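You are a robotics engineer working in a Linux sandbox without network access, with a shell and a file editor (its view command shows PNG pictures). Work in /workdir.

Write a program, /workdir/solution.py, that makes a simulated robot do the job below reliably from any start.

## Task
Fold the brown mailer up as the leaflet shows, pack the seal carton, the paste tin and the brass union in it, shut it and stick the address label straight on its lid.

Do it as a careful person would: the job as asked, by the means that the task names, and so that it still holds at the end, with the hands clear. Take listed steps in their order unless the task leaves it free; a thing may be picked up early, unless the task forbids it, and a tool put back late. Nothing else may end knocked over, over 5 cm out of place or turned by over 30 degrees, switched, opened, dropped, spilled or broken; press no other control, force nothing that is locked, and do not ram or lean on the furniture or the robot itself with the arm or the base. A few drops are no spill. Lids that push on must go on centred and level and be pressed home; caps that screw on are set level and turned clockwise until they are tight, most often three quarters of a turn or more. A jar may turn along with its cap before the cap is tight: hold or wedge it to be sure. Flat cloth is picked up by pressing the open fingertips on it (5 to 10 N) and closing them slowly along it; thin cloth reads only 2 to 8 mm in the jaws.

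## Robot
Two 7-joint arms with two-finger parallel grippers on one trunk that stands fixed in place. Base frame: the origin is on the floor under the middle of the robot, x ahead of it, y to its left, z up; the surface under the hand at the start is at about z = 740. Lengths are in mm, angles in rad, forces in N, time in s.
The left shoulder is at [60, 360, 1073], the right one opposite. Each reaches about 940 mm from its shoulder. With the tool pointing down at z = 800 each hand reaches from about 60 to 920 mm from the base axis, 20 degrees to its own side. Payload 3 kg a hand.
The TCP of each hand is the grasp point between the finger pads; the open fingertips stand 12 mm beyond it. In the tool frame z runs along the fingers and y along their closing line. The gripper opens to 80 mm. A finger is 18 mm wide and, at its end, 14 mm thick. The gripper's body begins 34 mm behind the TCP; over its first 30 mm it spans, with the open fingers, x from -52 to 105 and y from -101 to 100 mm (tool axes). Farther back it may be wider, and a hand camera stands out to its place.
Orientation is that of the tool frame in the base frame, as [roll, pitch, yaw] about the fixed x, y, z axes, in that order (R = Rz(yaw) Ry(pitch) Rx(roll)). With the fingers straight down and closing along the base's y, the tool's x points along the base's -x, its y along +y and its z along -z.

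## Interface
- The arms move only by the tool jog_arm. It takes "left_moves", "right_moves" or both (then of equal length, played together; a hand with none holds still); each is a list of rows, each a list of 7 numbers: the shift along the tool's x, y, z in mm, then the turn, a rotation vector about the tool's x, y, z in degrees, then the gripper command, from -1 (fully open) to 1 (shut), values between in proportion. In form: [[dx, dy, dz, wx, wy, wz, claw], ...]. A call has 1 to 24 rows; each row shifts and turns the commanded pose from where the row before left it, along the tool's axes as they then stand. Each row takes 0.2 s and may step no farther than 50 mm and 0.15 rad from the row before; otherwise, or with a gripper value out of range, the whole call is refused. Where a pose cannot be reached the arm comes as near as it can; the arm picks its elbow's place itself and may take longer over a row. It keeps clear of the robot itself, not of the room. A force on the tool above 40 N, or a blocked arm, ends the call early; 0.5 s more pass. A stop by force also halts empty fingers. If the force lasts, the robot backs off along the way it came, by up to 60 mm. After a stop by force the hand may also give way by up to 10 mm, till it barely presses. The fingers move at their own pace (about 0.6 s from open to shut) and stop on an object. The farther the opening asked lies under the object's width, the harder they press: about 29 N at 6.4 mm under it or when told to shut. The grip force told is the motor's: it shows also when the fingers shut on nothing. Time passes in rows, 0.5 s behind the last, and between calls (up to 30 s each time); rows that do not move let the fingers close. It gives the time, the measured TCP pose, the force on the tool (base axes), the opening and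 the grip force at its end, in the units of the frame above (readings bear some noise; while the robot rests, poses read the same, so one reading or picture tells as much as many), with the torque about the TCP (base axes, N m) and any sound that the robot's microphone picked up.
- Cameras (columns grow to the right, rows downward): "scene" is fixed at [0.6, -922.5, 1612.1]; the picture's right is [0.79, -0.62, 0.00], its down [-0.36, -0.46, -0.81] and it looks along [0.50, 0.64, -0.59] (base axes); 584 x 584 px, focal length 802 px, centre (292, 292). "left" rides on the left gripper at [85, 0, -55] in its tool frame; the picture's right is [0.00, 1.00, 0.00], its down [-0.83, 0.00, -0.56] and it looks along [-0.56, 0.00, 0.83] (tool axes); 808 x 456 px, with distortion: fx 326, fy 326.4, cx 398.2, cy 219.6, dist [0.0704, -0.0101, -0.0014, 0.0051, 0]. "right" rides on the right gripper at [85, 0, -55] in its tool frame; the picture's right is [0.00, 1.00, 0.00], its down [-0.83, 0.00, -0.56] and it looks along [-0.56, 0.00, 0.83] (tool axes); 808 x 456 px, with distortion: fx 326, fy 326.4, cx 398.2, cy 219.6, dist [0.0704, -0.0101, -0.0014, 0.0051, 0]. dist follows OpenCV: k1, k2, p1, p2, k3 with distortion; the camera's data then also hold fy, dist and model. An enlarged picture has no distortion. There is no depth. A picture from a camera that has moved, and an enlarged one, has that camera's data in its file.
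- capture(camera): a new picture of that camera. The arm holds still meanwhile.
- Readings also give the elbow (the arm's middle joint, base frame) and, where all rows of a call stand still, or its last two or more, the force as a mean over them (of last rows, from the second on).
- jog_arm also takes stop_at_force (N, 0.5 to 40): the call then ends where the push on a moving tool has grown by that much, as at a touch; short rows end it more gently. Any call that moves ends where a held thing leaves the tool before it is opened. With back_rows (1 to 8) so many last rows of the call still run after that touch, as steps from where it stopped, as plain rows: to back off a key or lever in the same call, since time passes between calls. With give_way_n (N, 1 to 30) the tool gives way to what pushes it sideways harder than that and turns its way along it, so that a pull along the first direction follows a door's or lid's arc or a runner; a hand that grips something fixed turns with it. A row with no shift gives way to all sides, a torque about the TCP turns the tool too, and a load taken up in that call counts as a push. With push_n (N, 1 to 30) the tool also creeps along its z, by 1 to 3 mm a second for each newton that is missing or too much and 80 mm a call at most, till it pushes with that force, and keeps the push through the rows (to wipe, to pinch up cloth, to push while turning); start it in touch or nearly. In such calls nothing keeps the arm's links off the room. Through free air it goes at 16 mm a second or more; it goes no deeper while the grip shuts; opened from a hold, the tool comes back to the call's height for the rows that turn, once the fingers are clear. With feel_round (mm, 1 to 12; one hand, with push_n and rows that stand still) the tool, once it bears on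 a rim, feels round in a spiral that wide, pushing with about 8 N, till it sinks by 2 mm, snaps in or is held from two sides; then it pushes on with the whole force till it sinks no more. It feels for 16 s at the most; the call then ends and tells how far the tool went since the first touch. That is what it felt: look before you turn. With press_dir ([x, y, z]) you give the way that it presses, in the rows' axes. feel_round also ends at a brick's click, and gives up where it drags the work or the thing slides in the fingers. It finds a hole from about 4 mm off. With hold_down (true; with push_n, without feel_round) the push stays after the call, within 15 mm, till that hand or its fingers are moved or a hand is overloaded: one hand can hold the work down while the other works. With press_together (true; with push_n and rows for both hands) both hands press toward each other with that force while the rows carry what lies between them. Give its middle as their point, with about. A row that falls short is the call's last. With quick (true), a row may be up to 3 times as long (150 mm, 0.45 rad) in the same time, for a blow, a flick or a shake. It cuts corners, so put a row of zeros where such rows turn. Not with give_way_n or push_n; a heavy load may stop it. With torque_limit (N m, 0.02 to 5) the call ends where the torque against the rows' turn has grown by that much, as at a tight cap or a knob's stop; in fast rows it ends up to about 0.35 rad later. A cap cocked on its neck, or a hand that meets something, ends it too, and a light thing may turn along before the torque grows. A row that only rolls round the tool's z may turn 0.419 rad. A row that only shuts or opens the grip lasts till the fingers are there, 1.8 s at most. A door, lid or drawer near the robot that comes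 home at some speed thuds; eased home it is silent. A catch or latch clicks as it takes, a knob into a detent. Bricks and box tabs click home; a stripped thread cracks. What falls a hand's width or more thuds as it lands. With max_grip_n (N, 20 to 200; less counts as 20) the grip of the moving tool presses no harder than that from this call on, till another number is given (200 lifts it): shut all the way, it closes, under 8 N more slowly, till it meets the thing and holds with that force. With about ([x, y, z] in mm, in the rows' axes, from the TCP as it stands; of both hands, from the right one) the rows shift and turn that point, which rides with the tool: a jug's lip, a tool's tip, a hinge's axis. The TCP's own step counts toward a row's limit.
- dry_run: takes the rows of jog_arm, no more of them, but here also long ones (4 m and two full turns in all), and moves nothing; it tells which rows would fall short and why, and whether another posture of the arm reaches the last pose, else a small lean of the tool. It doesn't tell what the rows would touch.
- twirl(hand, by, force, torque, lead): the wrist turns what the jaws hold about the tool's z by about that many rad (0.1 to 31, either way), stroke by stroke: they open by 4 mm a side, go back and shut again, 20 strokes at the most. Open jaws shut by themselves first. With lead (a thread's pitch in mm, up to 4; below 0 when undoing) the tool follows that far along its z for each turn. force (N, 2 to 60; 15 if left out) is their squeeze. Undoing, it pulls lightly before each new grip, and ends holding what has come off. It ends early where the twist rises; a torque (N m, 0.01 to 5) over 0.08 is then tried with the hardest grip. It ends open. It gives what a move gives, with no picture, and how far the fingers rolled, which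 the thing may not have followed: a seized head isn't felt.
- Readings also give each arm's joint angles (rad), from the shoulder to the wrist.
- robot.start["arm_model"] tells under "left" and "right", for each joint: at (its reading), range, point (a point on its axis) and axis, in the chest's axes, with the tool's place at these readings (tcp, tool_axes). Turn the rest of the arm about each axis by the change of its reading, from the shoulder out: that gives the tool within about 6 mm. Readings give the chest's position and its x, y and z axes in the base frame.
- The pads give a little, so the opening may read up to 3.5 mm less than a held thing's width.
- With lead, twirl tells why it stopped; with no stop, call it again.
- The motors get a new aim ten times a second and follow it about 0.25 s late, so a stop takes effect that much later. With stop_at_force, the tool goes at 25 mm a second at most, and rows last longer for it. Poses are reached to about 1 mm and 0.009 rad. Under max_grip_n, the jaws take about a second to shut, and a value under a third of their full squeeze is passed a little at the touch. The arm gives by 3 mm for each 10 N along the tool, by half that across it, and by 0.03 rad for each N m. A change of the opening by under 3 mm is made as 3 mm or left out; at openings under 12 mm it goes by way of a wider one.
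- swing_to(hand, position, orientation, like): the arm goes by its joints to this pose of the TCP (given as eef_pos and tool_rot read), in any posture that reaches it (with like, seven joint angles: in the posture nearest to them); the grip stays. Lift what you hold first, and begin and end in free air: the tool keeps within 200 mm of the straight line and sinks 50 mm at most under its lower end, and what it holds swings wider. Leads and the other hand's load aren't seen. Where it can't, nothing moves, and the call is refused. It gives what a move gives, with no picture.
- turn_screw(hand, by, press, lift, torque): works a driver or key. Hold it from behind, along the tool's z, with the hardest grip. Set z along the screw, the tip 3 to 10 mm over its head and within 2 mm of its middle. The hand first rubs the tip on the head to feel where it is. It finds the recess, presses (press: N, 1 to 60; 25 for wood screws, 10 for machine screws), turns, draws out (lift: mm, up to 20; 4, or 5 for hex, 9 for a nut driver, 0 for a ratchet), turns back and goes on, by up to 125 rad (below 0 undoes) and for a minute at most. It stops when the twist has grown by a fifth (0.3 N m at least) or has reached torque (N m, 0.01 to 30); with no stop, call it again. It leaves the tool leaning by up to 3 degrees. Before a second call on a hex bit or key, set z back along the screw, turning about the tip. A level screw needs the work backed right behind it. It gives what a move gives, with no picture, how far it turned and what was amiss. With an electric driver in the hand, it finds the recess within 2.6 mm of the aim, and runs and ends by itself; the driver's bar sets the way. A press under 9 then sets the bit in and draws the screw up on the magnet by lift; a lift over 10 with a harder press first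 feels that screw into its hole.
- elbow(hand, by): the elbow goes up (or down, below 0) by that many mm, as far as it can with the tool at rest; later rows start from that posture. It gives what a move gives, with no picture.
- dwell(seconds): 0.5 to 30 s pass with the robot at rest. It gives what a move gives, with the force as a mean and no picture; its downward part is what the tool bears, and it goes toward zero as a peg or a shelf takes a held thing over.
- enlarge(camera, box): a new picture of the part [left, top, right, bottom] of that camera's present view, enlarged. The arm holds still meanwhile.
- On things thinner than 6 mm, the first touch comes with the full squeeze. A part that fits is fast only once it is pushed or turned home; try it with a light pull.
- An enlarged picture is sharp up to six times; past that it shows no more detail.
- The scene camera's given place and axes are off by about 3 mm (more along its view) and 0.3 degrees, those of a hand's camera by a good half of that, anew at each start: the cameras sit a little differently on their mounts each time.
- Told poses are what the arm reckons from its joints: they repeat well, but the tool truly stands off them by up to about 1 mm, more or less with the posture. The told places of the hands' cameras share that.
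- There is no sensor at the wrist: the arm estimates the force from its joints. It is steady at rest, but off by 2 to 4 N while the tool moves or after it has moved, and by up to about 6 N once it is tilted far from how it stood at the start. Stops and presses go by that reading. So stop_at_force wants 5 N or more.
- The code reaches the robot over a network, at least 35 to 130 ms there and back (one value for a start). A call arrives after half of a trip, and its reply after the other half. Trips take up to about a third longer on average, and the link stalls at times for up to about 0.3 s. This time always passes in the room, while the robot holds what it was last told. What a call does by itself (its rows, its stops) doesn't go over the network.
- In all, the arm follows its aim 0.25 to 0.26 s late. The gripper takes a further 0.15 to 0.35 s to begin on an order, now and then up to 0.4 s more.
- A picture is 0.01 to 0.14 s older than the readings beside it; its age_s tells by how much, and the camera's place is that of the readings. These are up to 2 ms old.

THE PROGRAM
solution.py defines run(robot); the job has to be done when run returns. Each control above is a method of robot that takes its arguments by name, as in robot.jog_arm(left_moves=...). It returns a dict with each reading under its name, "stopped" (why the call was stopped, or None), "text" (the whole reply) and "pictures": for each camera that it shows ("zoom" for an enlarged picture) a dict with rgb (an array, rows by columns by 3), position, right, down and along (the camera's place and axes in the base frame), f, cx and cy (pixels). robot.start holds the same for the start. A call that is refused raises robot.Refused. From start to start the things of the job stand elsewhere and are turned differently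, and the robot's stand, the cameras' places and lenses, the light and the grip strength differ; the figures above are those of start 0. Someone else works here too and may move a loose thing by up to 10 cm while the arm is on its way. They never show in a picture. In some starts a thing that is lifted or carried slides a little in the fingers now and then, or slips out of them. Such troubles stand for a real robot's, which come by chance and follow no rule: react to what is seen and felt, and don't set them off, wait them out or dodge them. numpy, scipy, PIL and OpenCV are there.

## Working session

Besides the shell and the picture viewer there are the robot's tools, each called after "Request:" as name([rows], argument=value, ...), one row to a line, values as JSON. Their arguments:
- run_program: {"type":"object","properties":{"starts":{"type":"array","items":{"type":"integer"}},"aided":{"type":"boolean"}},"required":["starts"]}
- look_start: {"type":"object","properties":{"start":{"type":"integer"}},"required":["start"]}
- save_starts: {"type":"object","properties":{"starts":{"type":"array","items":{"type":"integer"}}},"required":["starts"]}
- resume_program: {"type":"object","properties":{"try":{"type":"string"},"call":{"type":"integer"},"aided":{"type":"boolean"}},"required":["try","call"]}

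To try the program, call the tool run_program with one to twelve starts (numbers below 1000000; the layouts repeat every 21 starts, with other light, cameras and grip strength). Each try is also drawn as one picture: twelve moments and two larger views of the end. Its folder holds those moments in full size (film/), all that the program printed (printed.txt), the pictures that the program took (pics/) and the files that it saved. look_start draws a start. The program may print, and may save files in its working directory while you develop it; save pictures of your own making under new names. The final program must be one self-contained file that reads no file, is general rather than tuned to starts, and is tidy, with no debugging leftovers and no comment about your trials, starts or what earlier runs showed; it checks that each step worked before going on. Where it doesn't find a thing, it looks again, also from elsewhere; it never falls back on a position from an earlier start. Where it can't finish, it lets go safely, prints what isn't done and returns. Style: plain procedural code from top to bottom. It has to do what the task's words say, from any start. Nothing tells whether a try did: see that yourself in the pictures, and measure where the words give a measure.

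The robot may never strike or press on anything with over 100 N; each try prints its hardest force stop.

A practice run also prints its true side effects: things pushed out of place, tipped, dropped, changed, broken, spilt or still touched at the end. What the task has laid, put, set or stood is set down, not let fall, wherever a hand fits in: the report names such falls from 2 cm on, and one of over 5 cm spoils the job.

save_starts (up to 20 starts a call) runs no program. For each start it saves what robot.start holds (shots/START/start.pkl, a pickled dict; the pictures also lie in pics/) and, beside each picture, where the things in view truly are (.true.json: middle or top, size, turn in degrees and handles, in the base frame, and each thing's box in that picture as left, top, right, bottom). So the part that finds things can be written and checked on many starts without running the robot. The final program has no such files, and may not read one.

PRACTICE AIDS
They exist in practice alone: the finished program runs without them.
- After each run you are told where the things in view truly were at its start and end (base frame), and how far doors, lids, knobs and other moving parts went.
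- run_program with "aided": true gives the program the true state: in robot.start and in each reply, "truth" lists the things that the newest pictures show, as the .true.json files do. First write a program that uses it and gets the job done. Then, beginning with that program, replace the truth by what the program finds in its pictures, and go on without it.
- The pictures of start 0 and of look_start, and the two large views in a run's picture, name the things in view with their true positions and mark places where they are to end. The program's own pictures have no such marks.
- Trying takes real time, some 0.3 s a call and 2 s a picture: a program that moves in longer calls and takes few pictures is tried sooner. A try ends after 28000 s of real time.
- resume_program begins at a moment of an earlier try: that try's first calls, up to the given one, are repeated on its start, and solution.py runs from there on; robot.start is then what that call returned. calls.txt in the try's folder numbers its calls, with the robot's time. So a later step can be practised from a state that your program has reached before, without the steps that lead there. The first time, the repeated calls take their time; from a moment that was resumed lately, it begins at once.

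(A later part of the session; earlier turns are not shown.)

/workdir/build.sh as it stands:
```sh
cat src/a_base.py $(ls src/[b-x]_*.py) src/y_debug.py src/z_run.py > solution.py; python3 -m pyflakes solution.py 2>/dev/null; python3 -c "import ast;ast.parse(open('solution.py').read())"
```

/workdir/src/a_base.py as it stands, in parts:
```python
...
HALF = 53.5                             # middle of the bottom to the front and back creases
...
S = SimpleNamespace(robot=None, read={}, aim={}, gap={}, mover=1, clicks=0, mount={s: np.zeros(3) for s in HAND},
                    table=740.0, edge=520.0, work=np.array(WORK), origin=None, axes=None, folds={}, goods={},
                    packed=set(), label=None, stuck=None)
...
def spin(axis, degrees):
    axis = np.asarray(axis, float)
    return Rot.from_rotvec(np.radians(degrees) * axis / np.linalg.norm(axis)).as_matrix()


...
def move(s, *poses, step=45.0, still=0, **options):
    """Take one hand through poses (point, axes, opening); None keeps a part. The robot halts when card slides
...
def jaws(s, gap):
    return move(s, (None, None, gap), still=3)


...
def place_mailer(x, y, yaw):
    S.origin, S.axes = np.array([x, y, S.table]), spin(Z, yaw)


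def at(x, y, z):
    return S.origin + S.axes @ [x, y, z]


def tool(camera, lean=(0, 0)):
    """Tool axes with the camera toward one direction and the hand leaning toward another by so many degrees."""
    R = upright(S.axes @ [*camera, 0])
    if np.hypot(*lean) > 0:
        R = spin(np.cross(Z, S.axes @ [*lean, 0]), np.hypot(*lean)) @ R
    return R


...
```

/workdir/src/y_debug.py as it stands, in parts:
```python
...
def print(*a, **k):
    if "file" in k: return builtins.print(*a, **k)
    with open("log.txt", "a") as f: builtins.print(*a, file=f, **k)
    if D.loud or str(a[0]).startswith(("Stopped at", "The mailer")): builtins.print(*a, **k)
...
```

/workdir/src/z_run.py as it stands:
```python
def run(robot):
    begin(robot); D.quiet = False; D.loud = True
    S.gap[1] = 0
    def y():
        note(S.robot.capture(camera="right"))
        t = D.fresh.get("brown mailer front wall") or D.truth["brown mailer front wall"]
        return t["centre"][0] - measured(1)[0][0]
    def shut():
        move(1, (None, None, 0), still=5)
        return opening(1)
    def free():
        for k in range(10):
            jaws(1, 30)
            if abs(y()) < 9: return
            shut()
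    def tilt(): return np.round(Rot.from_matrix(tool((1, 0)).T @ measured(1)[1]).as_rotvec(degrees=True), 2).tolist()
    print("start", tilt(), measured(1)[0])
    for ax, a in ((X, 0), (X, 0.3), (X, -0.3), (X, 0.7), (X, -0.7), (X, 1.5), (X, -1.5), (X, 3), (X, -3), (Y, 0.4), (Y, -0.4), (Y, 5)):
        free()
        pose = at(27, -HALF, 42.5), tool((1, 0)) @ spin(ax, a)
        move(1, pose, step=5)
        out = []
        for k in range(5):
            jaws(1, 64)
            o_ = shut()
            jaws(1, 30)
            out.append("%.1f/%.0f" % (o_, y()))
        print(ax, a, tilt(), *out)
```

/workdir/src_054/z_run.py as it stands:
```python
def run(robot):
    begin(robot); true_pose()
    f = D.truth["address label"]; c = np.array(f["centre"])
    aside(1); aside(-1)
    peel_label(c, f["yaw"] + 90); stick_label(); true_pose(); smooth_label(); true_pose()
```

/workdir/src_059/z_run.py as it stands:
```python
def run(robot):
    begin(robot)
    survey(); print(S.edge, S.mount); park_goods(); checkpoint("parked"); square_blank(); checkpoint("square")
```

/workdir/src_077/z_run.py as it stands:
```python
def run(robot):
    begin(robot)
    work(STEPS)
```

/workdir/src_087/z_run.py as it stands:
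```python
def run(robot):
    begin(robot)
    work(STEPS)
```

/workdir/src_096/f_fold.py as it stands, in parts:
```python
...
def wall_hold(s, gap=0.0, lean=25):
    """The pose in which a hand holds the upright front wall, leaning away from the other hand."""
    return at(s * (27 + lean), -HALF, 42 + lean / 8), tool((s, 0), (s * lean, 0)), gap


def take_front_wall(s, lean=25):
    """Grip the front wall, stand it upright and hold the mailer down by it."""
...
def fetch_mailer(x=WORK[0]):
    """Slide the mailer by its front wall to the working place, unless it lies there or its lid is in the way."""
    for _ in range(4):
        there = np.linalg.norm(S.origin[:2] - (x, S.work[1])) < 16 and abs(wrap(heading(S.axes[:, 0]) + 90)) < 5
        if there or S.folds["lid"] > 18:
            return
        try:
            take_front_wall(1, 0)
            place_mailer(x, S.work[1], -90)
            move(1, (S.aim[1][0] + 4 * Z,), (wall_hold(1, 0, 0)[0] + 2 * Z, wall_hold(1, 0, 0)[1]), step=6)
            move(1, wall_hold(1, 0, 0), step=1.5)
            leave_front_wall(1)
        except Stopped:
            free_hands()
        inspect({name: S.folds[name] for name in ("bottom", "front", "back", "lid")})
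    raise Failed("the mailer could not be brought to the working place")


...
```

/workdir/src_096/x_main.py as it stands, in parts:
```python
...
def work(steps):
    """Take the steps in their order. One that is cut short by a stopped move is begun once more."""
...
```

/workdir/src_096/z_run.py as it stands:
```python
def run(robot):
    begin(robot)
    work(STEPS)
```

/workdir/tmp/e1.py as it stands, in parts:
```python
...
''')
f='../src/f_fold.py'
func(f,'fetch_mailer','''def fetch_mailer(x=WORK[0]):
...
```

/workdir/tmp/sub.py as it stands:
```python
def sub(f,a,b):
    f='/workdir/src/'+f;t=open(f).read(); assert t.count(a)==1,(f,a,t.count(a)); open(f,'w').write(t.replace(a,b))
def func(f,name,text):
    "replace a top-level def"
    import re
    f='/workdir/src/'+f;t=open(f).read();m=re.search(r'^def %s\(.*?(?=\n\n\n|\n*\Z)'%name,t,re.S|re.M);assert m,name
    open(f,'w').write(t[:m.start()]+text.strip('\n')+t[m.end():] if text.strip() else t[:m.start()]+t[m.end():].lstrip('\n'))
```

Request:
resume_program(try="097_start3006", call=478, aided=true)

```text
start 3006: the program ran to its end; ended at 1166 s after 288 calls; force stops 0; side effects: none; picture: runs/102_start3006/film.png
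truly, at the start (base frame, mm): brown mailer middle [544.0, 76.0, 741.0], turned -105.0 degrees; seal carton middle [654.0, 337.0, 748.0], turned -101.0 degrees; brown mailer inside top [548.0, 75.0, 743.0], turned -105.0 degrees; paste tin middle [854.0, 174.0, 748.0], turned -145.0 degrees; brass union middle [805.0, 246.0, 748.0], turned 155.0 degrees; address label middle [738.0, -307.0, 815.0], turned -84.0 degrees; brown mailer left front ear middle [496.0, 207.0, 741.0], turned to -0.0 degrees (shut 90.0, open 0.0); brown mailer right lid wing middle [674.0, -67.0, 741.0], turned to 0.0 degrees (shut 90.0, open 0.0); brown mailer right back ear middle [592.0, -55.0, 741.0], turned to 0.0 degrees (shut 90.0, open 0.0); label feeder middle [784.0, -302.0, 777.0], turned -84.0 degrees; brown mailer left wall top middle [585.0, 225.0, 741.0], turned to 0.0 degrees (shut 90.0, open 0.0); brown mailer left inner wall middle [593.0, 256.0, 741.0], turned to 0.0 degrees (shut 90.0, open 0.0); brown mailer left outer wall middle [576.0, 194.0, 741.0], turned to -0.0 degrees (shut 90.0, open 0.0); brown mailer front wall middle [465.0, 98.0, 741.0], turned to 0.0 degrees (shut 90.0, open 0.0); brown mailer right inner wall middle [494.0, -104.0, 741.0], turned to 0.0 degrees (shut 90.0, open 0.0); brown mailer right wall top middle [503.0, -73.0, 741.0], turned to 0.0 degrees (shut 90.0, open 0.0)
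truly, at the end (base frame, mm): brown mailer middle [560.0, 145.0, 741.0], turned -90.0 degrees; seal carton middle [725.0, 365.0, 748.0], turned -101.0 degrees; brown mailer inside top [564.0, 145.0, 743.0], turned -90.0 degrees; paste tin middle [829.0, 366.0, 749.0], turned -145.0 degrees; brass union middle [724.0, 485.0, 748.0], turned 156.0 degrees; address label middle [738.0, -307.0, 815.0], turned -84.0 degrees; brown mailer front wall middle [506.0, 146.0, 770.0], turned to 90.1 degrees (shut 90.0, open 0.0); brown mailer right front ear middle [529.0, 55.0, 769.0], turned to 89.5 degrees (shut 90.0, open 0.0); brown mailer right inner wall middle [559.0, 59.0, 771.0], turned to 92.7 degrees (shut 90.0, open 0.0); brown mailer right wall top middle [559.0, 55.0, 800.0], turned to 86.5 degrees (shut 90.0, open 0.0); brown mailer right outer wall middle [559.0, 52.0, 771.0], turned to 89.5 degrees (shut 90.0, open 0.0); brown mailer back wall middle [613.0, 145.0, 771.0], turned to 89.9 degrees (shut 90.0, open 0.0); brown mailer left front ear middle [530.0, 236.0, 769.0], turned to 89.5 degrees (shut 90.0, open 0.0); brown mailer left inner wall middle [560.0, 232.0, 771.0], turned to 91.1 degrees (shut 90.0, open 0.0); brown mailer left wall top middle [560.0, 236.0, 800.0], turned to 88.2 degrees (shut 90.0, open 0.0); brown mailer left outer wall middle [560.0, 239.0, 771.0], turned to 89.5 degrees (shut 90.0, open 0.0)
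truly, parts that move: brown mailer left front ear turns from 90 (shut) to 0 (open) degrees: -0 at the start, -0 to 89.5 on the way, 89.5 at the end; brown mailer right lid wing turns from 90 (shut) to 0 (open) degrees: 0 at the start, 0 to 0 on the way, 0 at the end; brown mailer right back ear turns from 90 (shut) to 0 (open) degrees: 0 at the start, 0 to 0 on the way, 0 at the end; brown mailer left wall top turns from 90 (shut) to 0 (open) degrees: 0 at the start, 0 to 88.6 on the way, 88.2 at the end; brown mailer left inner wall turns from 90 (shut) to 0 (open) degrees: 0 at the start, 0 to 91.1 on the way, 91.1 at the end; brown mailer left outer wall turns from 90 (shut) to 0 (open) degrees: -0 at the start, -0 to 89.5 on the way, 89.5 at the end; brown mailer front wall turns from 90 (shut) to 0 (open) degrees: 0 at the start, 0 to 91.3 on the way, 90.1 at the end; brown mailer right inner wall turns from 90 (shut) to 0 (open) degrees: 0 at the start, 0 to 92.7 on the way, 92.7 at the end
start [-0.03, 0.06, 0.01] [506.  123.  782.7]
[1. 0. 0.] 0 [-0.21, 0.11, 0.01] 2.5/7 2.2/-5 2.5/13 2.5/-3 2.8/0
[1. 0. 0.] 0.3 [0.09, 0.11, 0.01] 2.5/13 2.5/-2 2.5/14 2.5/14 2.5/-2
[1. 0. 0.] -0.3 [-0.32, -0.0, 0.01] 2.5/14 2.8/-0 2.8/-0 2.8/-0 2.8/-0
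[1. 0. 0.] 0.7 [0.49, 0.12, 0.13] 2.8/-0 2.8/-0 2.8/-0 2.8/-0 2.8/14
[1. 0. 0.] -0.7 [-0.78, -0.23, -0.22] 2.8/-0 2.8/-0 2.8/-0 2.5/13 2.8/-0
[1. 0. 0.] 1.5 [1.29, -0.0, -0.1] 2.5/14 2.5/13 2.5/13 2.5/0 2.5/5
[1. 0. 0.] -1.5 [-1.41, -0.12, 0.07] 2.8/-1 2.5/-1 2.2/10 2.8/-0 2.8/-0
[1. 0. 0.] 3 [3.01, 0.12, 0.12] 2.5/13 2.5/-0 2.5/13 2.5/2 2.5/1
[1. 0. 0.] -3 [-3.19, -0.28, -0.28] 2.5/-13 2.8/-1 2.8/-0 2.8/-2 2.8/-1
[0. 1. 0.] 0.4 [-0.21, 0.4, -0.22] 2.8/-0 2.8/-0 2.8/0 2.8/0 2.8/0
[0. 1. 0.] -0.4 [-0.09, -0.4, 0.13] 2.5/14 2.5/13 2.5/13 2.5/14 2.5/13
[0. 1. 0.] 5 [0.2, 5.1, 0.17] 2.8/-0 2.8/0 2.8/-0 2.8/-0 2.8/-0
```

```bash
cd /workdir; python3 - <<'E'
t=open('src/z_run.py').read()
i=t.index('    for ax, a in')
t=t[:i]+'''    for z, lean, a in ((42.5, -0.4, 0), (54.5, -0.4, 0), (54.5, 0, 0), (54.5, 0, 1.5), (43, 10, 0), (43, 10, 1.5), (43, 10, 3), (43, 10, -1.5), (43, -10, 0), (45, 25, 1.5), (45, 25, -1.5), (42.5, -0.4, 0)):
        free()
        pose = at(27 + abs(lean), -HALF, z), (tool((1, 0), (lean, 0)) if abs(lean) > 1 else tool((1, 0)) @ spin(Y, lean)) @ spin(X, a)
        move(1, pose, step=5)
        out = []
        for k in range(7):
            jaws(1, 64)
            o_ = shut()
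            jaws(1, 30)
            out.append("%.1f/%.0f" % (o_, y()))
        print(z, lean, a, tilt(), *out)
'''
open('src/z_run.py','w').write(t)
E
sh build.sh; python3 -c "import solution"
```

```text
(no output)
```

Request:
resume_program(try="097_start3006", call=478, aided=true)

```text
start 3006: the program ran to its end; ended at 1302 s after 375 calls; force stops 0; side effects: none; picture: runs/103_start3006/film.png
truly, at the start (base frame, mm): brown mailer middle [544.0, 76.0, 741.0], turned -105.0 degrees; seal carton middle [654.0, 337.0, 748.0], turned -101.0 degrees; brown mailer inside top [548.0, 75.0, 743.0], turned -105.0 degrees; paste tin middle [854.0, 174.0, 748.0], turned -145.0 degrees; brass union middle [805.0, 246.0, 748.0], turned 155.0 degrees; address label middle [738.0, -307.0, 815.0], turned -84.0 degrees; brown mailer left front ear middle [496.0, 207.0, 741.0], turned to -0.0 degrees (shut 90.0, open 0.0); brown mailer right lid wing middle [674.0, -67.0, 741.0], turned to 0.0 degrees (shut 90.0, open 0.0); brown mailer right back ear middle [592.0, -55.0, 741.0], turned to 0.0 degrees (shut 90.0, open 0.0); label feeder middle [784.0, -302.0, 777.0], turned -84.0 degrees; brown mailer left wall top middle [585.0, 225.0, 741.0], turned to 0.0 degrees (shut 90.0, open 0.0); brown mailer left inner wall middle [593.0, 256.0, 741.0], turned to 0.0 degrees (shut 90.0, open 0.0); brown mailer left outer wall middle [576.0, 194.0, 741.0], turned to -0.0 degrees (shut 90.0, open 0.0); brown mailer front wall middle [465.0, 98.0, 741.0], turned to 0.0 degrees (shut 90.0, open 0.0); brown mailer right inner wall middle [494.0, -104.0, 741.0], turned to 0.0 degrees (shut 90.0, open 0.0); brown mailer right wall top middle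 [503.0, -73.0, 741.0], turned to 0.0 degrees (shut 90.0, open 0.0)
truly, at the end (base frame, mm): brown mailer middle [559.0, 150.0, 741.0], turned -90.0 degrees; seal carton middle [725.0, 365.0, 748.0], turned -101.0 degrees; brown mailer inside top [563.0, 150.0, 743.0], turned -90.0 degrees; paste tin middle [829.0, 366.0, 749.0], turned -145.0 degrees; brass union middle [724.0, 485.0, 748.0], turned 156.0 degrees; address label middle [738.0, -307.0, 815.0], turned -84.0 degrees; brown mailer front wall middle [506.0, 150.0, 770.0], turned to 90.2 degrees (shut 90.0, open 0.0); brown mailer right front ear middle [530.0, 60.0, 769.0], turned to 89.5 degrees (shut 90.0, open 0.0); brown mailer right inner wall middle [560.0, 63.0, 771.0], turned to 92.4 degrees (shut 90.0, open 0.0); brown mailer right wall top middle [560.0, 60.0, 800.0], turned to 86.8 degrees (shut 90.0, open 0.0); brown mailer right outer wall middle [560.0, 56.0, 771.0], turned to 89.5 degrees (shut 90.0, open 0.0); brown mailer back wall middle [613.0, 150.0, 771.0], turned to 90.0 degrees (shut 90.0, open 0.0); brown mailer left front ear middle [529.0, 240.0, 769.0], turned to 89.5 degrees (shut 90.0, open 0.0); brown mailer left inner wall middle [559.0, 236.0, 771.0], turned to 90.8 degrees (shut 90.0, open 0.0); brown mailer lid middle [613.0, 150.0, 851.0], turned to -0.1 degrees (shut 90.0, open 0.0); brown mailer left wall top middle [559.0, 240.0, 800.0], turned to 88.5 degrees (shut 90.0, open 0.0)
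truly, parts that move: brown mailer left front ear turns from 90 (shut) to 0 (open) degrees: -0 at the start, -0 to 89.5 on the way, 89.5 at the end; brown mailer right lid wing turns from 90 (shut) to 0 (open) degrees: 0 at the start, 0 to 0 on the way, 0 at the end; brown mailer right back ear turns from 90 (shut) to 0 (open) degrees: 0 at the start, 0 to 0 on the way, 0 at the end; brown mailer left wall top turns from 90 (shut) to 0 (open) degrees: 0 at the start, 0 to 88.6 on the way, 88.5 at the end; brown mailer left inner wall turns from 90 (shut) to 0 (open) degrees: 0 at the start, 0 to 90.8 on the way, 90.8 at the end; brown mailer left outer wall turns from 90 (shut) to 0 (open) degrees: -0 at the start, -0 to 89.5 on the way, 89.5 at the end; brown mailer front wall turns from 90 (shut) to 0 (open) degrees: 0 at the start, 0 to 91.1 on the way, 90.2 at the end; brown mailer right inner wall turns from 90 (shut) to 0 (open) degrees: 0 at the start, 0 to 92.4 on the way, 92.4 at the end
start [-0.03, 0.06, 0.01] [506.  123.  782.7]
42.5 -0.4 0 [0.03, -0.29, 0.13] 2.8/0 2.8/0 2.8/0 2.8/0 2.8/0 2.8/0 2.8/0
54.5 -0.4 0 [-0.09, -0.29, 0.18] 2.5/1 2.2/-1 2.5/1 2.5/1 2.5/-0 2.5/-0 2.5/-0
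54.5 0 0 [-0.21, -0.29, -0.28] 2.5/1 2.5/-5 2.2/1 2.2/-1 2.5/-0 2.5/-0 2.5/-0
54.5 0 1.5 [1.29, 0.0, 0.18] 2.5/0 2.5/0 2.5/0 2.5/0 2.5/0 2.5/0 2.5/0
43 10 0 [0.02, -9.91, -0.1] 2.8/-0 2.8/-0 2.8/-0 2.8/-0 2.8/-0 2.8/-0 2.8/-0
43 10 1.5 [1.58, -10.08, 0.15] 2.8/0 2.8/0 2.8/0 2.8/0 2.8/0 2.8/0 2.8/0
43 10 3 [2.88, -9.91, 0.15] 2.8/1 2.8/0 2.8/0 2.8/0 2.8/0 2.8/1 2.8/-0
43 10 -1.5 [-1.52, -10.2, -0.12] 2.8/-0 2.8/-0 2.8/-2 2.8/-0 2.8/0 2.8/-1 2.8/-1
43 -10 0 [-0.11, 9.8, 0.19] 2.8/-0 2.8/-0 2.8/-0 2.8/-0 2.8/-0 2.8/-0 2.8/-0
45 25 1.5 [1.44, -25.21, 0.06] 2.8/0 2.8/0 2.8/-0 2.8/0 2.8/0 2.8/0 2.8/0
45 25 -1.5 [-1.6, -25.1, -0.08] 2.8/-1 2.8/-1 2.8/-1 2.8/-1 2.8/-1 2.8/-1 2.8/-1
42.5 -0.4 0 [-0.09, -0.29, -0.1] 2.8/-0 2.8/-0 2.8/-0 2.8/-0 2.8/-0 2.8/-0 2.8/-0
```

```bash
cd /workdir; python3 - <<'E'
t=open('src/z_run.py').read()
i=t.index('    for z, lean, a in')
t=t[:i]+'''    rng = np.random.default_rng(1); res = {}
    for k in range(90):
        lean = (0, 10, 25)[k % 3]
        free()
        u = lambda a: rng.uniform(-a, a)
        R0 = tool((1, 0), (lean, 0))
        p0 = at(27 + lean, -HALF, 42 + lean / 8)
        move(1, (p0 + S.axes @ [u(3), u(7), u(0.7)], R0 @ spin(X, u(1)) @ spin(Y, u(0.3)) @ spin(Z, u(1)), 64), step=8, still=2)
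        o_ = shut()
        move(1, (np.append(p0[:2], S.aim[1][0][2]), R0), step=6)
        jaws(1, 30)
        res.setdefault(lean, []).append("%.1f/%.0f" % (o_, y()))
    for lean in res: print(lean, *res[lean])
'''
open('src/z_run.py','w').write(t)
E
sh build.sh; python3 -c "import solution"
```

```text
(no output)
```

Request:
resume_program(try="097_start3006", call=478, aided=true)

```text
start 3006: the program ran to its end; ended at 1493 s after 636 calls; force stops 0; side effects: none; picture: runs/104_start3006/film.png
truly, at the start (base frame, mm): brown mailer middle [544.0, 76.0, 741.0], turned -105.0 degrees; seal carton middle [654.0, 337.0, 748.0], turned -101.0 degrees; brown mailer inside top [548.0, 75.0, 743.0], turned -105.0 degrees; paste tin middle [854.0, 174.0, 748.0], turned -145.0 degrees; brass union middle [805.0, 246.0, 748.0], turned 155.0 degrees; address label middle [738.0, -307.0, 815.0], turned -84.0 degrees; brown mailer left front ear middle [496.0, 207.0, 741.0], turned to -0.0 degrees (shut 90.0, open 0.0); brown mailer right lid wing middle [674.0, -67.0, 741.0], turned to 0.0 degrees (shut 90.0, open 0.0); brown mailer right back ear middle [592.0, -55.0, 741.0], turned to 0.0 degrees (shut 90.0, open 0.0); label feeder middle [784.0, -302.0, 777.0], turned -84.0 degrees; brown mailer left wall top middle [585.0, 225.0, 741.0], turned to 0.0 degrees (shut 90.0, open 0.0); brown mailer left inner wall middle [593.0, 256.0, 741.0], turned to 0.0 degrees (shut 90.0, open 0.0); brown mailer left outer wall middle [576.0, 194.0, 741.0], turned to -0.0 degrees (shut 90.0, open 0.0); brown mailer front wall middle [465.0, 98.0, 741.0], turned to 0.0 degrees (shut 90.0, open 0.0); brown mailer right inner wall middle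 [494.0, -104.0, 741.0], turned to 0.0 degrees (shut 90.0, open 0.0); brown mailer right wall top middle [503.0, -73.0, 741.0], turned to 0.0 degrees (shut 90.0, open 0.0)
truly, at the end (base frame, mm): brown mailer middle [560.0, 120.0, 741.0], turned -90.0 degrees; seal carton middle [725.0, 365.0, 748.0], turned -101.0 degrees; brown mailer inside top [564.0, 120.0, 743.0], turned -90.0 degrees; paste tin middle [829.0, 366.0, 749.0], turned -145.0 degrees; brass union middle [724.0, 485.0, 748.0], turned 156.0 degrees; address label middle [738.0, -307.0, 815.0], turned -84.0 degrees; brown mailer front wall middle [506.0, 120.0, 770.0], turned to 90.1 degrees (shut 90.0, open 0.0); brown mailer right inner wall middle [560.0, 33.0, 771.0], turned to 92.5 degrees (shut 90.0, open 0.0); brown mailer right wall top middle [560.0, 29.0, 800.0], turned to 86.8 degrees (shut 90.0, open 0.0); brown mailer right outer wall middle [560.0, 26.0, 771.0], turned to 89.5 degrees (shut 90.0, open 0.0); brown mailer back wall middle [613.0, 119.0, 771.0], turned to 89.9 degrees (shut 90.0, open 0.0); brown mailer left inner wall middle [560.0, 206.0, 771.0], turned to 90.9 degrees (shut 90.0, open 0.0); brown mailer left wall top middle [560.0, 210.0, 800.0], turned to 88.4 degrees (shut 90.0, open 0.0); brown mailer lid middle [614.0, 119.0, 851.0], turned to -0.2 degrees (shut 90.0, open 0.0); brown mailer left outer wall middle [560.0, 213.0, 771.0], turned to 89.5 degrees (shut 90.0, open 0.0); brown mailer right lid wing middle [614.0, 16.0, 852.0], turned to 0.0 degrees (shut 90.0, open 0.0)
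truly, parts that move: brown mailer left front ear turns from 90 (shut) to 0 (open) degrees: -0 at the start, -0 to 89.5 on the way, 89.5 at the end; brown mailer right lid wing turns from 90 (shut) to 0 (open) degrees: 0 at the start, 0 to 0 on the way, 0 at the end; brown mailer right back ear turns from 90 (shut) to 0 (open) degrees: 0 at the start, 0 to 0 on the way, 0 at the end; brown mailer left wall top turns from 90 (shut) to 0 (open) degrees: 0 at the start, 0 to 88.6 on the way, 88.4 at the end; brown mailer left inner wall turns from 90 (shut) to 0 (open) degrees: 0 at the start, 0 to 90.9 on the way, 90.9 at the end; brown mailer left outer wall turns from 90 (shut) to 0 (open) degrees: -0 at the start, -0 to 89.5 on the way, 89.5 at the end; brown mailer front wall turns from 90 (shut) to 0 (open) degrees: 0 at the start, 0 to 90.8 on the way, 90.1 at the end; brown mailer right inner wall turns from 90 (shut) to 0 (open) degrees: 0 at the start, 0 to 92.5 on the way, 92.5 at the end
start [-0.03, 0.06, 0.01] [506.  123.  782.7]
0 2.8/-0 2.8/0 2.8/-1 2.8/-0 2.8/0 2.8/0 2.8/-0 2.8/-0 2.8/0 2.8/-0 2.8/0 2.8/0 2.8/-1 2.8/0 2.8/-0 2.8/-0 2.8/-0 2.8/0 2.8/-0 2.8/-1 2.8/-0 2.8/-0 2.8/-0 2.5/2 2.8/-0 2.8/-0 2.5/14 2.8/-0 2.8/-0 2.8/-0
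10 2.8/-2 2.8/-0 2.8/-1 2.8/-0 2.8/-1 2.8/0 2.8/-0 2.8/0 2.8/-0 2.8/-0 2.8/0 2.8/0 2.8/0 2.8/0 2.8/-0 2.8/0 2.8/0 2.8/-0 2.8/-0 2.8/-0 2.8/-1 2.8/1 2.8/0 2.8/-0 2.8/-0 2.8/0 2.8/0 2.8/-0 2.8/-1 2.8/-1
25 2.8/-0 2.8/-1 2.8/-0 2.8/0 2.8/-0 2.8/-0 2.8/-1 2.8/-1 2.8/0 2.8/0 2.8/-0 2.8/0 2.8/-0 2.8/-0 2.8/0 2.8/-0 2.8/-0 2.8/1 2.8/-0 2.8/0 2.8/-0 2.8/0 2.8/-0 2.8/-1 2.8/-1 2.8/0 2.8/0 2.8/-1 2.8/-1 2.8/-1
```

```bash
cd /workdir/tmp; python3 - <<'E'
from sub import *
sub('f_fold.py','-HALF, 42 + lean / 8)','-HALF, 42 + abs(lean) / 8)')
sub('f_fold.py','''    """Slide the mailer by its front wall to the working place, unless it lies there or its lid is in the way."""
''','''    """Slide the mailer by its front wall to the working place, unless it lies there or its lid is in the way.
    The hand leans a little, since pads that stand square to the wall's edge can catch in the card."""
''')
sub('f_fold.py','''            take_front_wall(1, 0)
            place_mailer(x, S.work[1], -90)
            move(1, (S.aim[1][0] + 4 * Z,), (wall_hold(1, 0, 0)[0] + 2 * Z, wall_hold(1, 0, 0)[1]), step=6)
            move(1, wall_hold(1, 0, 0), step=1.5)
''','''            take_front_wall(1, -10)
            place_mailer(x, S.work[1], -90)
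            point, R, _ = wall_hold(1, 0, -10)
            move(1, (S.aim[1][0] + 4 * Z,), (point + 2 * Z, R), step=6)
            move(1, (point,), step=1.5)
''')
E
cd /workdir
grep -H '!!' runs/0[6-9]*/log.txt | grep -i 'force' | cut -c1-200 | tail -30; for r in 3004 3009; do echo $r; awk '{d=$2-p; p=$2; if ($2<420) printf "%s:%s%s ", $1,$2,($4=="jog_arm"?"":substr($4,1,1))}' runs/097_start$r/calls.txt | head -c 3500; echo; done; ls runs/097_start3004/pics | head -5; cat runs/097_start3004/pics/$(ls runs/097_start3004/pics | grep json | sed -n 8p) | head -c 600
```

```text
runs/078_start0/log.txt:  !! right t=1161 stopped in row 3 (right hand): the force on the tool passed its limit at 47 N (the reading err [ 2.9  6.6 25.4] [] [ 0.8  0.7  0.1  1.7 -0.1  0.6 -0.7]
runs/078_start0/log.txt:  !! right t=1188 stopped in row 3 (right hand): the force on the tool passed its limit at 48 N (the reading err [ 2.8  5.3 25.6] [] [ 0.8  0.7  0.   1.7 -0.1  0.7 -0.8]
runs/078_start0/log.txt:  !! right t=1215 stopped in row 3 (right hand): the force on the tool passed its limit at 48 N (the reading err [ 2.9  5.1 25.9] [] [ 0.8  0.8  0.1  1.6 -0.1  0.7 -0.8]
runs/078_start0/log.txt:  !! right t=1242 stopped in row 3 (right hand): the force on the tool passed its limit at 45 N (the reading err [ 3.1  6.5 25.8] [] [ 0.8  0.8  0.   1.6 -0.1  0.7 -0.8]
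runs/078_start12/log.txt:  !! left t=1022 stopped in row 3 (left hand): the force on the tool passed its limit at 41 N (the readings err [ 3.8 10.3 13.9] [] [ 0.1  0.4  0.1  2.3  0.8  0.5 -0.5]
runs/078_start12/log.txt:  !! left t=1094 stopped in row 3 (left hand): the force on the tool passed its limit at 42 N (the readings err [ 2.3  9.4 14.9] [] [ 0.1  0.4  0.1  2.3  0.8  0.5 -0.5]
runs/078_start13/log.txt:  !! right t=766 stopped in row 3 (right hand): the force on the tool passed its limit at 170 N (the readin err [ 0.2  0.2 41. ] [] [ 0.5  0.4 -0.1  2.2  0.9  0.5 -0.4]
runs/078_start13/log.txt:  !! right t=831 stopped in row 3 (right hand): the force on the tool passed its limit at 186 N (the readin err [ 0.1 -0.3 41.2] [] [ 0.4  0.4  0.1  2.3  0.8  0.4 -0.3]
runs/078_start13/log.txt:  !! right t=906 stopped in row 3 (right hand): the force on the tool passed its limit at 222 N (the readin err [ 1.3  0.3 41.1] [] [ 0.5  0.4 -0.1  2.2  0.9  0.5 -0.3]
runs/078_start17/log.txt:  !! right t=679 stopped in row 2 (right hand): the force on the tool passed its limit at 43 N (the reading err [ 3.7 -4.5 19.9] [] [0.7 0.6 0.  1.9 0.6 0.4 0.2]
runs/078_start17/log.txt:  !! right t=763 stopped in row 2 (right hand): the force on the tool passed its limit at 42 N (the reading err [ 3.7 -5.7 17.9] [] [ 0.8  0.7 -0.1  1.9  0.7  0.5  0.1]
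runs/080_start12/log.txt:  !! right t=134 stopped in row 6 (right hand): the force on the tool passed its limit at 40 N (the reading err [  31.8 -164.    -3.6] [] [ 0.8  0.7 -0.1  2.  -0.3  0.3  0.9]
runs/080_start12/log.txt:  !! right t=529 stopped in row 2 (right hand): the force on the tool passed its limit at 40 N (the reading err [0.4 0.2 1. ] [] [ 0.9  0.6 -0.   2.  -0.4  0.4 -0.3]
runs/080_start12/log.txt:  !! right t=1447 stopped in row 8 (right hand): the force on the tool passed its limit at 40 N (the reading err [  3.1 -24.   10.2] [] [ 0.4  0.6  0.2  2.   0.9  0.2 -0.2]
runs/080_start12/log.txt:  !! right t=1623 stopped in row 22 (right hand): the force on the tool passed its limit at 42 N (the readin err [-7.2  3.  12.1] [] [ 2.   1.6 -1.4  1.9 -1.4  0.3  1.5]
runs/083_start13/log.txt:  !! left t=260 stopped in row 1 (right hand): the force on the tool passed its limit at 40 N (the reading err [ 1.4 -0.6  2. ] [] [ 0.7  1.  -0.6  1.6  1.   0.6 -2.6]
runs/083_start3/log.txt:  !! right t=640 stopped in row 7 (right hand): the force on the tool passed its limit at 40 N (the reading err [ 2.9 -1.  -6.1] [] [ 1.   0.8 -0.4  1.7  0.3  0.7  0.6]
runs/083_start3/log.txt:  !! right t=695 stopped in row 2 (right hand): the force on the tool passed its limit at 43 N (the reading err [ 5.7 -3.5 24.6] [] [0.7 0.6 0.  1.9 0.7 0.5 0.1]
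runs/083_start3/log.txt:  !! right t=781 stopped in row 2 (right hand): the force on the tool passed its limit at 43 N (the reading err [ 0.8 -2.3 21.9] [] [0.7 0.6 0.  1.9 0.7 0.5 0.1]
runs/083_start6/log.txt:  !! left t=874 stopped in row 5 (left hand): the force on the tool changed by as much as was asked; the c err [ 0.7 -0.6 14.3] [] [ 0.3  0.7 -0.3  2.   0.7  0.3 -0.6]
runs/087_start5/log.txt:  !! left t=732 stopped in row 5 (left hand): the force on the tool changed by as much as was asked; the c err [ 1.   0.4 13.7] [] [ 0.2  0.8 -0.4  1.8  0.4  0.7 -1. ]
runs/091_start1020/log.txt:  !! left t=64 stopped in row 5 (left hand): the force on the tool changed by as much as was asked; the c err [-0.1  0.1 13.6] [] [-0.1  0.7  0.   1.8 -0.   0.6 -0.2]
runs/092_start30/log.txt:  !! left t=142 stopped in row 5 (left hand): the force on the tool changed by as much as was asked; the c err [-1.8  2.  -2.1] [] [ 0.3  1.2  0.1  1.  -0.1  1.   0.1]
runs/094_start51/log.txt:  !! left t=49 stopped in row 5 (left hand): the force on the tool changed by as much as was asked; the c err [ 0.2 -0.1 13.2] [] [ 0.2  1.   0.1  1.4 -0.1  0.8  0.3]
runs/095_start11/log.txt:  !! left t=855 stopped in row 7 (left hand): the force on the tool changed by as much as was asked; the c err [ 0.2 -1.3  5.3] [] [ 1.1  0.7 -0.7  2.2  0.9  0.6 -0.3]
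runs/095_start11/log.txt:  !! left t=874 stopped in row 7 (left hand): the force on the tool changed by as much as was asked; the c err [ 0.3 -0.8  5.1] [] [ 1.1  0.7 -0.7  2.2  0.9  0.6 -0.3]
runs/095_start11/log.txt:  !! left t=894 stopped in row 7 (left hand): the force on the tool changed by as much as was asked; the c err [-0.4 -0.8  5.5] [] [ 1.2  0.7 -0.7  2.2  0.9  0.6 -0.3]
runs/095_start11/log.txt:  !! left t=913 stopped in row 7 (left hand): the force on the tool changed by as much as was asked; the c err [-0.4 -0.6  5.4] [] [ 1.2  0.7 -0.8  2.2  0.9  0.6 -0.3]
runs/099_start3006/log.txt:  !! right t=774 stopped in row 3 (right hand): the force on the tool passed its limit at 43 N (the reading err [ 3.4  1.9 24.1] [] [ 0.8  0.7  0.   1.8 -0.1  0.6 -0.7]
3004
1:1.3 2:2.7 3:3.5 4:3.6c 5:4.5 6:5.9 7:6.7 8:6.8c 9:7.7 10:8.5 11:9.3 12:9.4c 13:10.3 14:11.1 15:11.9 16:12.0c 17:12.9 18:13.1c 19:13.9 20:14.0c 21:18.1 22:19.6 23:20.5 24:20.6c 25:21.4 26:23.8 27:25.4 28:25.5c 29:34.4 30:36.0 31:37.9 32:38.7 33:38.8c 34:40.2 35:41.9 36:44.9 37:45.9 38:47.9 39:49.1 40:50.8 41:51.8 42:53.6 43:54.4 44:54.5c 45:56.1 46:57.7 47:60.8 48:61.8 49:64.2 50:65.5 51:67.1 52:68.1 53:69.5 54:70.3 55:70.4c 56:71.5 57:73.1 58:76.1 59:77.2 60:78.2 61:79.5 62:81.2 63:82.3 64:83.3 65:86.3 66:87.9s 67:88.7 68:88.8c 69:89.7 70:92.9 71:94.1s 72:94.9 73:95.0c 74:97.2 75:99.2 76:100.0 77:103.0 78:104.2 79:105.2 80:107.2 81:112.7 82:114.9 83:117.1 84:117.9 85:120.8 86:121.5 87:123.7 88:124.6s 89:125.4 90:125.5c 91:126.4 92:129.5 93:130.5s 94:131.3 95:131.4c 96:133.5 97:135.5 98:136.3 99:139.3 100:140.6 101:141.6 102:143.4 103:146.4 104:148.4 105:149.2 106:151.4 107:152.3 108:153.7 109:154.5s 110:155.3 111:155.4c 112:156.3 113:159.3 114:160.4s 115:161.2 116:161.4c 117:163.5 118:165.1 119:165.9 120:167.7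 121:168.9 122:170.1 123:171.9 124:172.8 125:174.6 126:175.9 127:176.9 128:178.7 129:179.7 130:181.1 131:186.6 132:187.6 133:189.6 134:190.4 135:192.0 136:194.0 137:194.8 138:196.7 139:197.5 140:200.5 141:202.1s 142:202.9 143:203.0c 144:203.9 145:205.5 146:206.6s 147:207.4 148:207.6c 149:209.9 150:211.3 151:212.1 152:213.7 153:215.0 154:216.2 155:218.0 156:218.8 157:220.8 158:222.1 159:223.1 160:224.9 161:225.9 162:227.4 163:232.8 164:238.4 165:239.4 166:241.4 167:242.2 168:243.9 169:246.1 170:246.9 171:248.9 172:249.7 173:252.8 174:254.8s 175:255.7 176:255.8c 177:256.7 178:258.4 179:259.7s 180:260.6 181:260.7c 182:263.1 183:264.5 184:265.3 185:268.3 186:269.5 187:270.5 188:272.4 189:274.8 190:276.8 191:277.6 192:279.8 193:280.6 194:282.0 195:283.1s 196:283.9 197:284.0c 198:284.9 199:287.9 200:289.0s 201:289.9 202:290.0c 203:292.4 204:293.8 205:294.6 206:296.2 207:297.4 208:298.6 209:300.5 210:301.3 211:302.9 212:304.2 213:305.2 214:307.0 215:308.0 216:309.2 217:312.8 218:313.8 219:315.9 220:316.7 221:317.9 222:319.9 223:320.7 224:322.5 225:323.4 226:325.5 227:326.7s 228:327.5 229:327.6c 230:328.5 231:329.9 232:330.8s 233:331.6 234:331.7c 235:334.2 236:335.6 237:336.5 238:340.3 239:341.1 240:343.4 241:345.4 242:346.6 243:348.5 244:352.1 245:353.5 246:355.1 247:357.4 248:359.2 249:362.0 250:365.6d 251:367.4 252:369.4 253:370.2 254:372.6 255:374.2 256:377.6 257:383.3d 258:385.3 259:387.3 260:389.1 261:389.9 262:391.7 263:393.3 264:396.3 265:397.2s 266:398.0 267:398.1c 268:399.0 269:400.6 270:401.5s 271:402.3 272:402.4c 273:404.5 274:406.0 275:406.8 276:408.0 277:409.2 278:410.2 279:412.0 280:414.6 281:416.0 282:418.9 
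3009
1:1.3 2:2.3 3:3.1 4:3.2c 5:4.2 6:5.6 7:6.4 8:6.5c 9:7.4 10:8.2 11:9.0 12:9.0c 13:9.9 14:10.7 15:11.5 16:11.6c 17:12.4 18:12.6c 19:13.4 20:13.5c 21:17.9 22:19.6 23:21.4 24:22.1 25:22.2c 26:23.8 27:25.4 28:28.2 29:29.1 30:31.6 31:32.8 32:34.4 33:35.5 34:37.1 35:37.9 36:38.0c 37:39.6 38:41.2 39:44.0 40:45.0 41:46.6 42:47.8 43:49.6 44:50.5 45:51.5 46:55.5 47:56.9s 48:57.7 49:57.8c 50:58.6 51:61.8 52:63.1s 53:63.9 54:64.0c 55:66.0 56:67.6 57:68.4 58:71.4 59:72.7 60:73.8 61:75.5 62:80.9 63:81.7 64:83.7 65:84.5 66:86.8 67:87.6 68:89.2 69:90.6s 70:91.4 71:91.5c 72:92.3 73:95.3 74:96.2s 75:97.2 76:97.3c 77:99.3 78:101.9 79:102.7 80:104.7 81:105.9 82:107.0 83:108.8 84:110.4 85:112.6 86:113.7 87:114.7 88:116.5 89:117.6 90:118.8 91:124.3 92:129.7 93:131.4 94:132.4 95:134.5 96:135.3 97:137.2 98:139.2 99:140.0 100:141.8 101:142.5 102:145.6 103:147.2s 104:147.9 105:148.0c 106:148.9 107:150.4 108:151.5s 109:152.3 110:152.4c 111:154.6 112:156.1 113:156.9 114:160.1 115:161.2 116:162.2 117:164.0 118:165.8 119:167.8 120:168.6 121:170.6 122:171.4 123:172.8 124:174.2s 125:174.9 126:175.0c 127:175.9 128:178.9 129:180.2s 130:181.0 131:181.1c 132:183.2 133:184.6 134:185.4 135:187.0 136:188.2 137:189.3 138:191.1 139:191.9 140:194.3 141:196.2 142:197.2 143:198.9 144:199.9 145:201.1 146:204.8 147:205.8 148:207.9 149:208.7 150:210.7 151:212.7 152:213.5 153:215.3 154:216.8 155:218.7 156:219.6s 157:220.4 158:220.5c 159:221.4 160:222.9 161:224.1s 162:224.9 163:225.0c 164:227.2 165:229.1 166:229.9 167:233.0 168:233.8 169:236.1 170:238.1 171:239.3 172:241.0 173:244.7 174:246.2 175:247.8 176:250.0 177:251.8 178:254.8 179:258.4d 180:260.3 181:262.4 182:263.2 183:265.6 184:267.1 185:270.5 186:276.1d 187:278.2 188:280.4 189:282.2 190:283.0 191:284.8 192:286.3 193:289.5 194:290.4s 195:291.1 196:291.2c 197:292.1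 198:294.2 199:295.8s 200:296.6 201:296.7c 202:299.0 203:300.4 204:301.1 205:302.3 206:303.5 207:304.5 208:306.3 209:308.7 210:310.0 211:312.8 212:315.4 213:320.6 214:322.6 215:333.2d 216:334.6 217:340.0 218:342.0 219:343.6 220:345.9 221:347.4 222:349.1 223:351.1 224:351.9 225:353.2 226:354.1s 227:354.8 228:354.9c 229:355.8 230:357.1 231:357.9s 232:358.7 233:358.8c 234:361.0 235:362.3 236:363.1 237:364.5 238:365.3 239:367.6 240:369.0 241:371.6 242:372.6 243:373.6 244:376.9 245:377.9 246:379.7 247:381.1 248:381.9 249:383.9 250:384.6 251:386.2 252:387.1s 253:387.9 254:388.0c 255:388.8 256:390.2 257:391.3s 258:392.1 259:392.1c 260:394.5 261:395.9 262:396.7 263:398.1 264:398.9 265:401.2 266:402.4 267:405.0 268:406.2 269:407.1 270:407.9 271:410.9 272:412.9 273:417.3 
000_left.json
000_left.png
000_right.json
000_right.png
000_scene.json
{"position": [385.1, -149.5, 1095.1], "right": [0.0013, 1.0, 0.0001], "down": [0.8264, -0.0012, 0.5631], "along": [0.5631, -0.0007, -0.8264], "f": 326.0, "cx": 398.2, "cy": 219.6, "fy": 326.4, "dist": [0.0704, -0.0101, -0.0014, 0.0051, 0], "model": "radial", "age_s": 0.09}
```

```bash
cd /workdir; cat go.sh; ./go.sh 'work(STEPS)'; python3 -c "import solution" && echo ok
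```

```text
#!/bin/sh
# usage: go.sh 'python statements'  -> dev main
printf 'def run(robot):\n    begin(robot)\n    %s\n' "$1" > src/z_run.py; sh build.sh
ok
```

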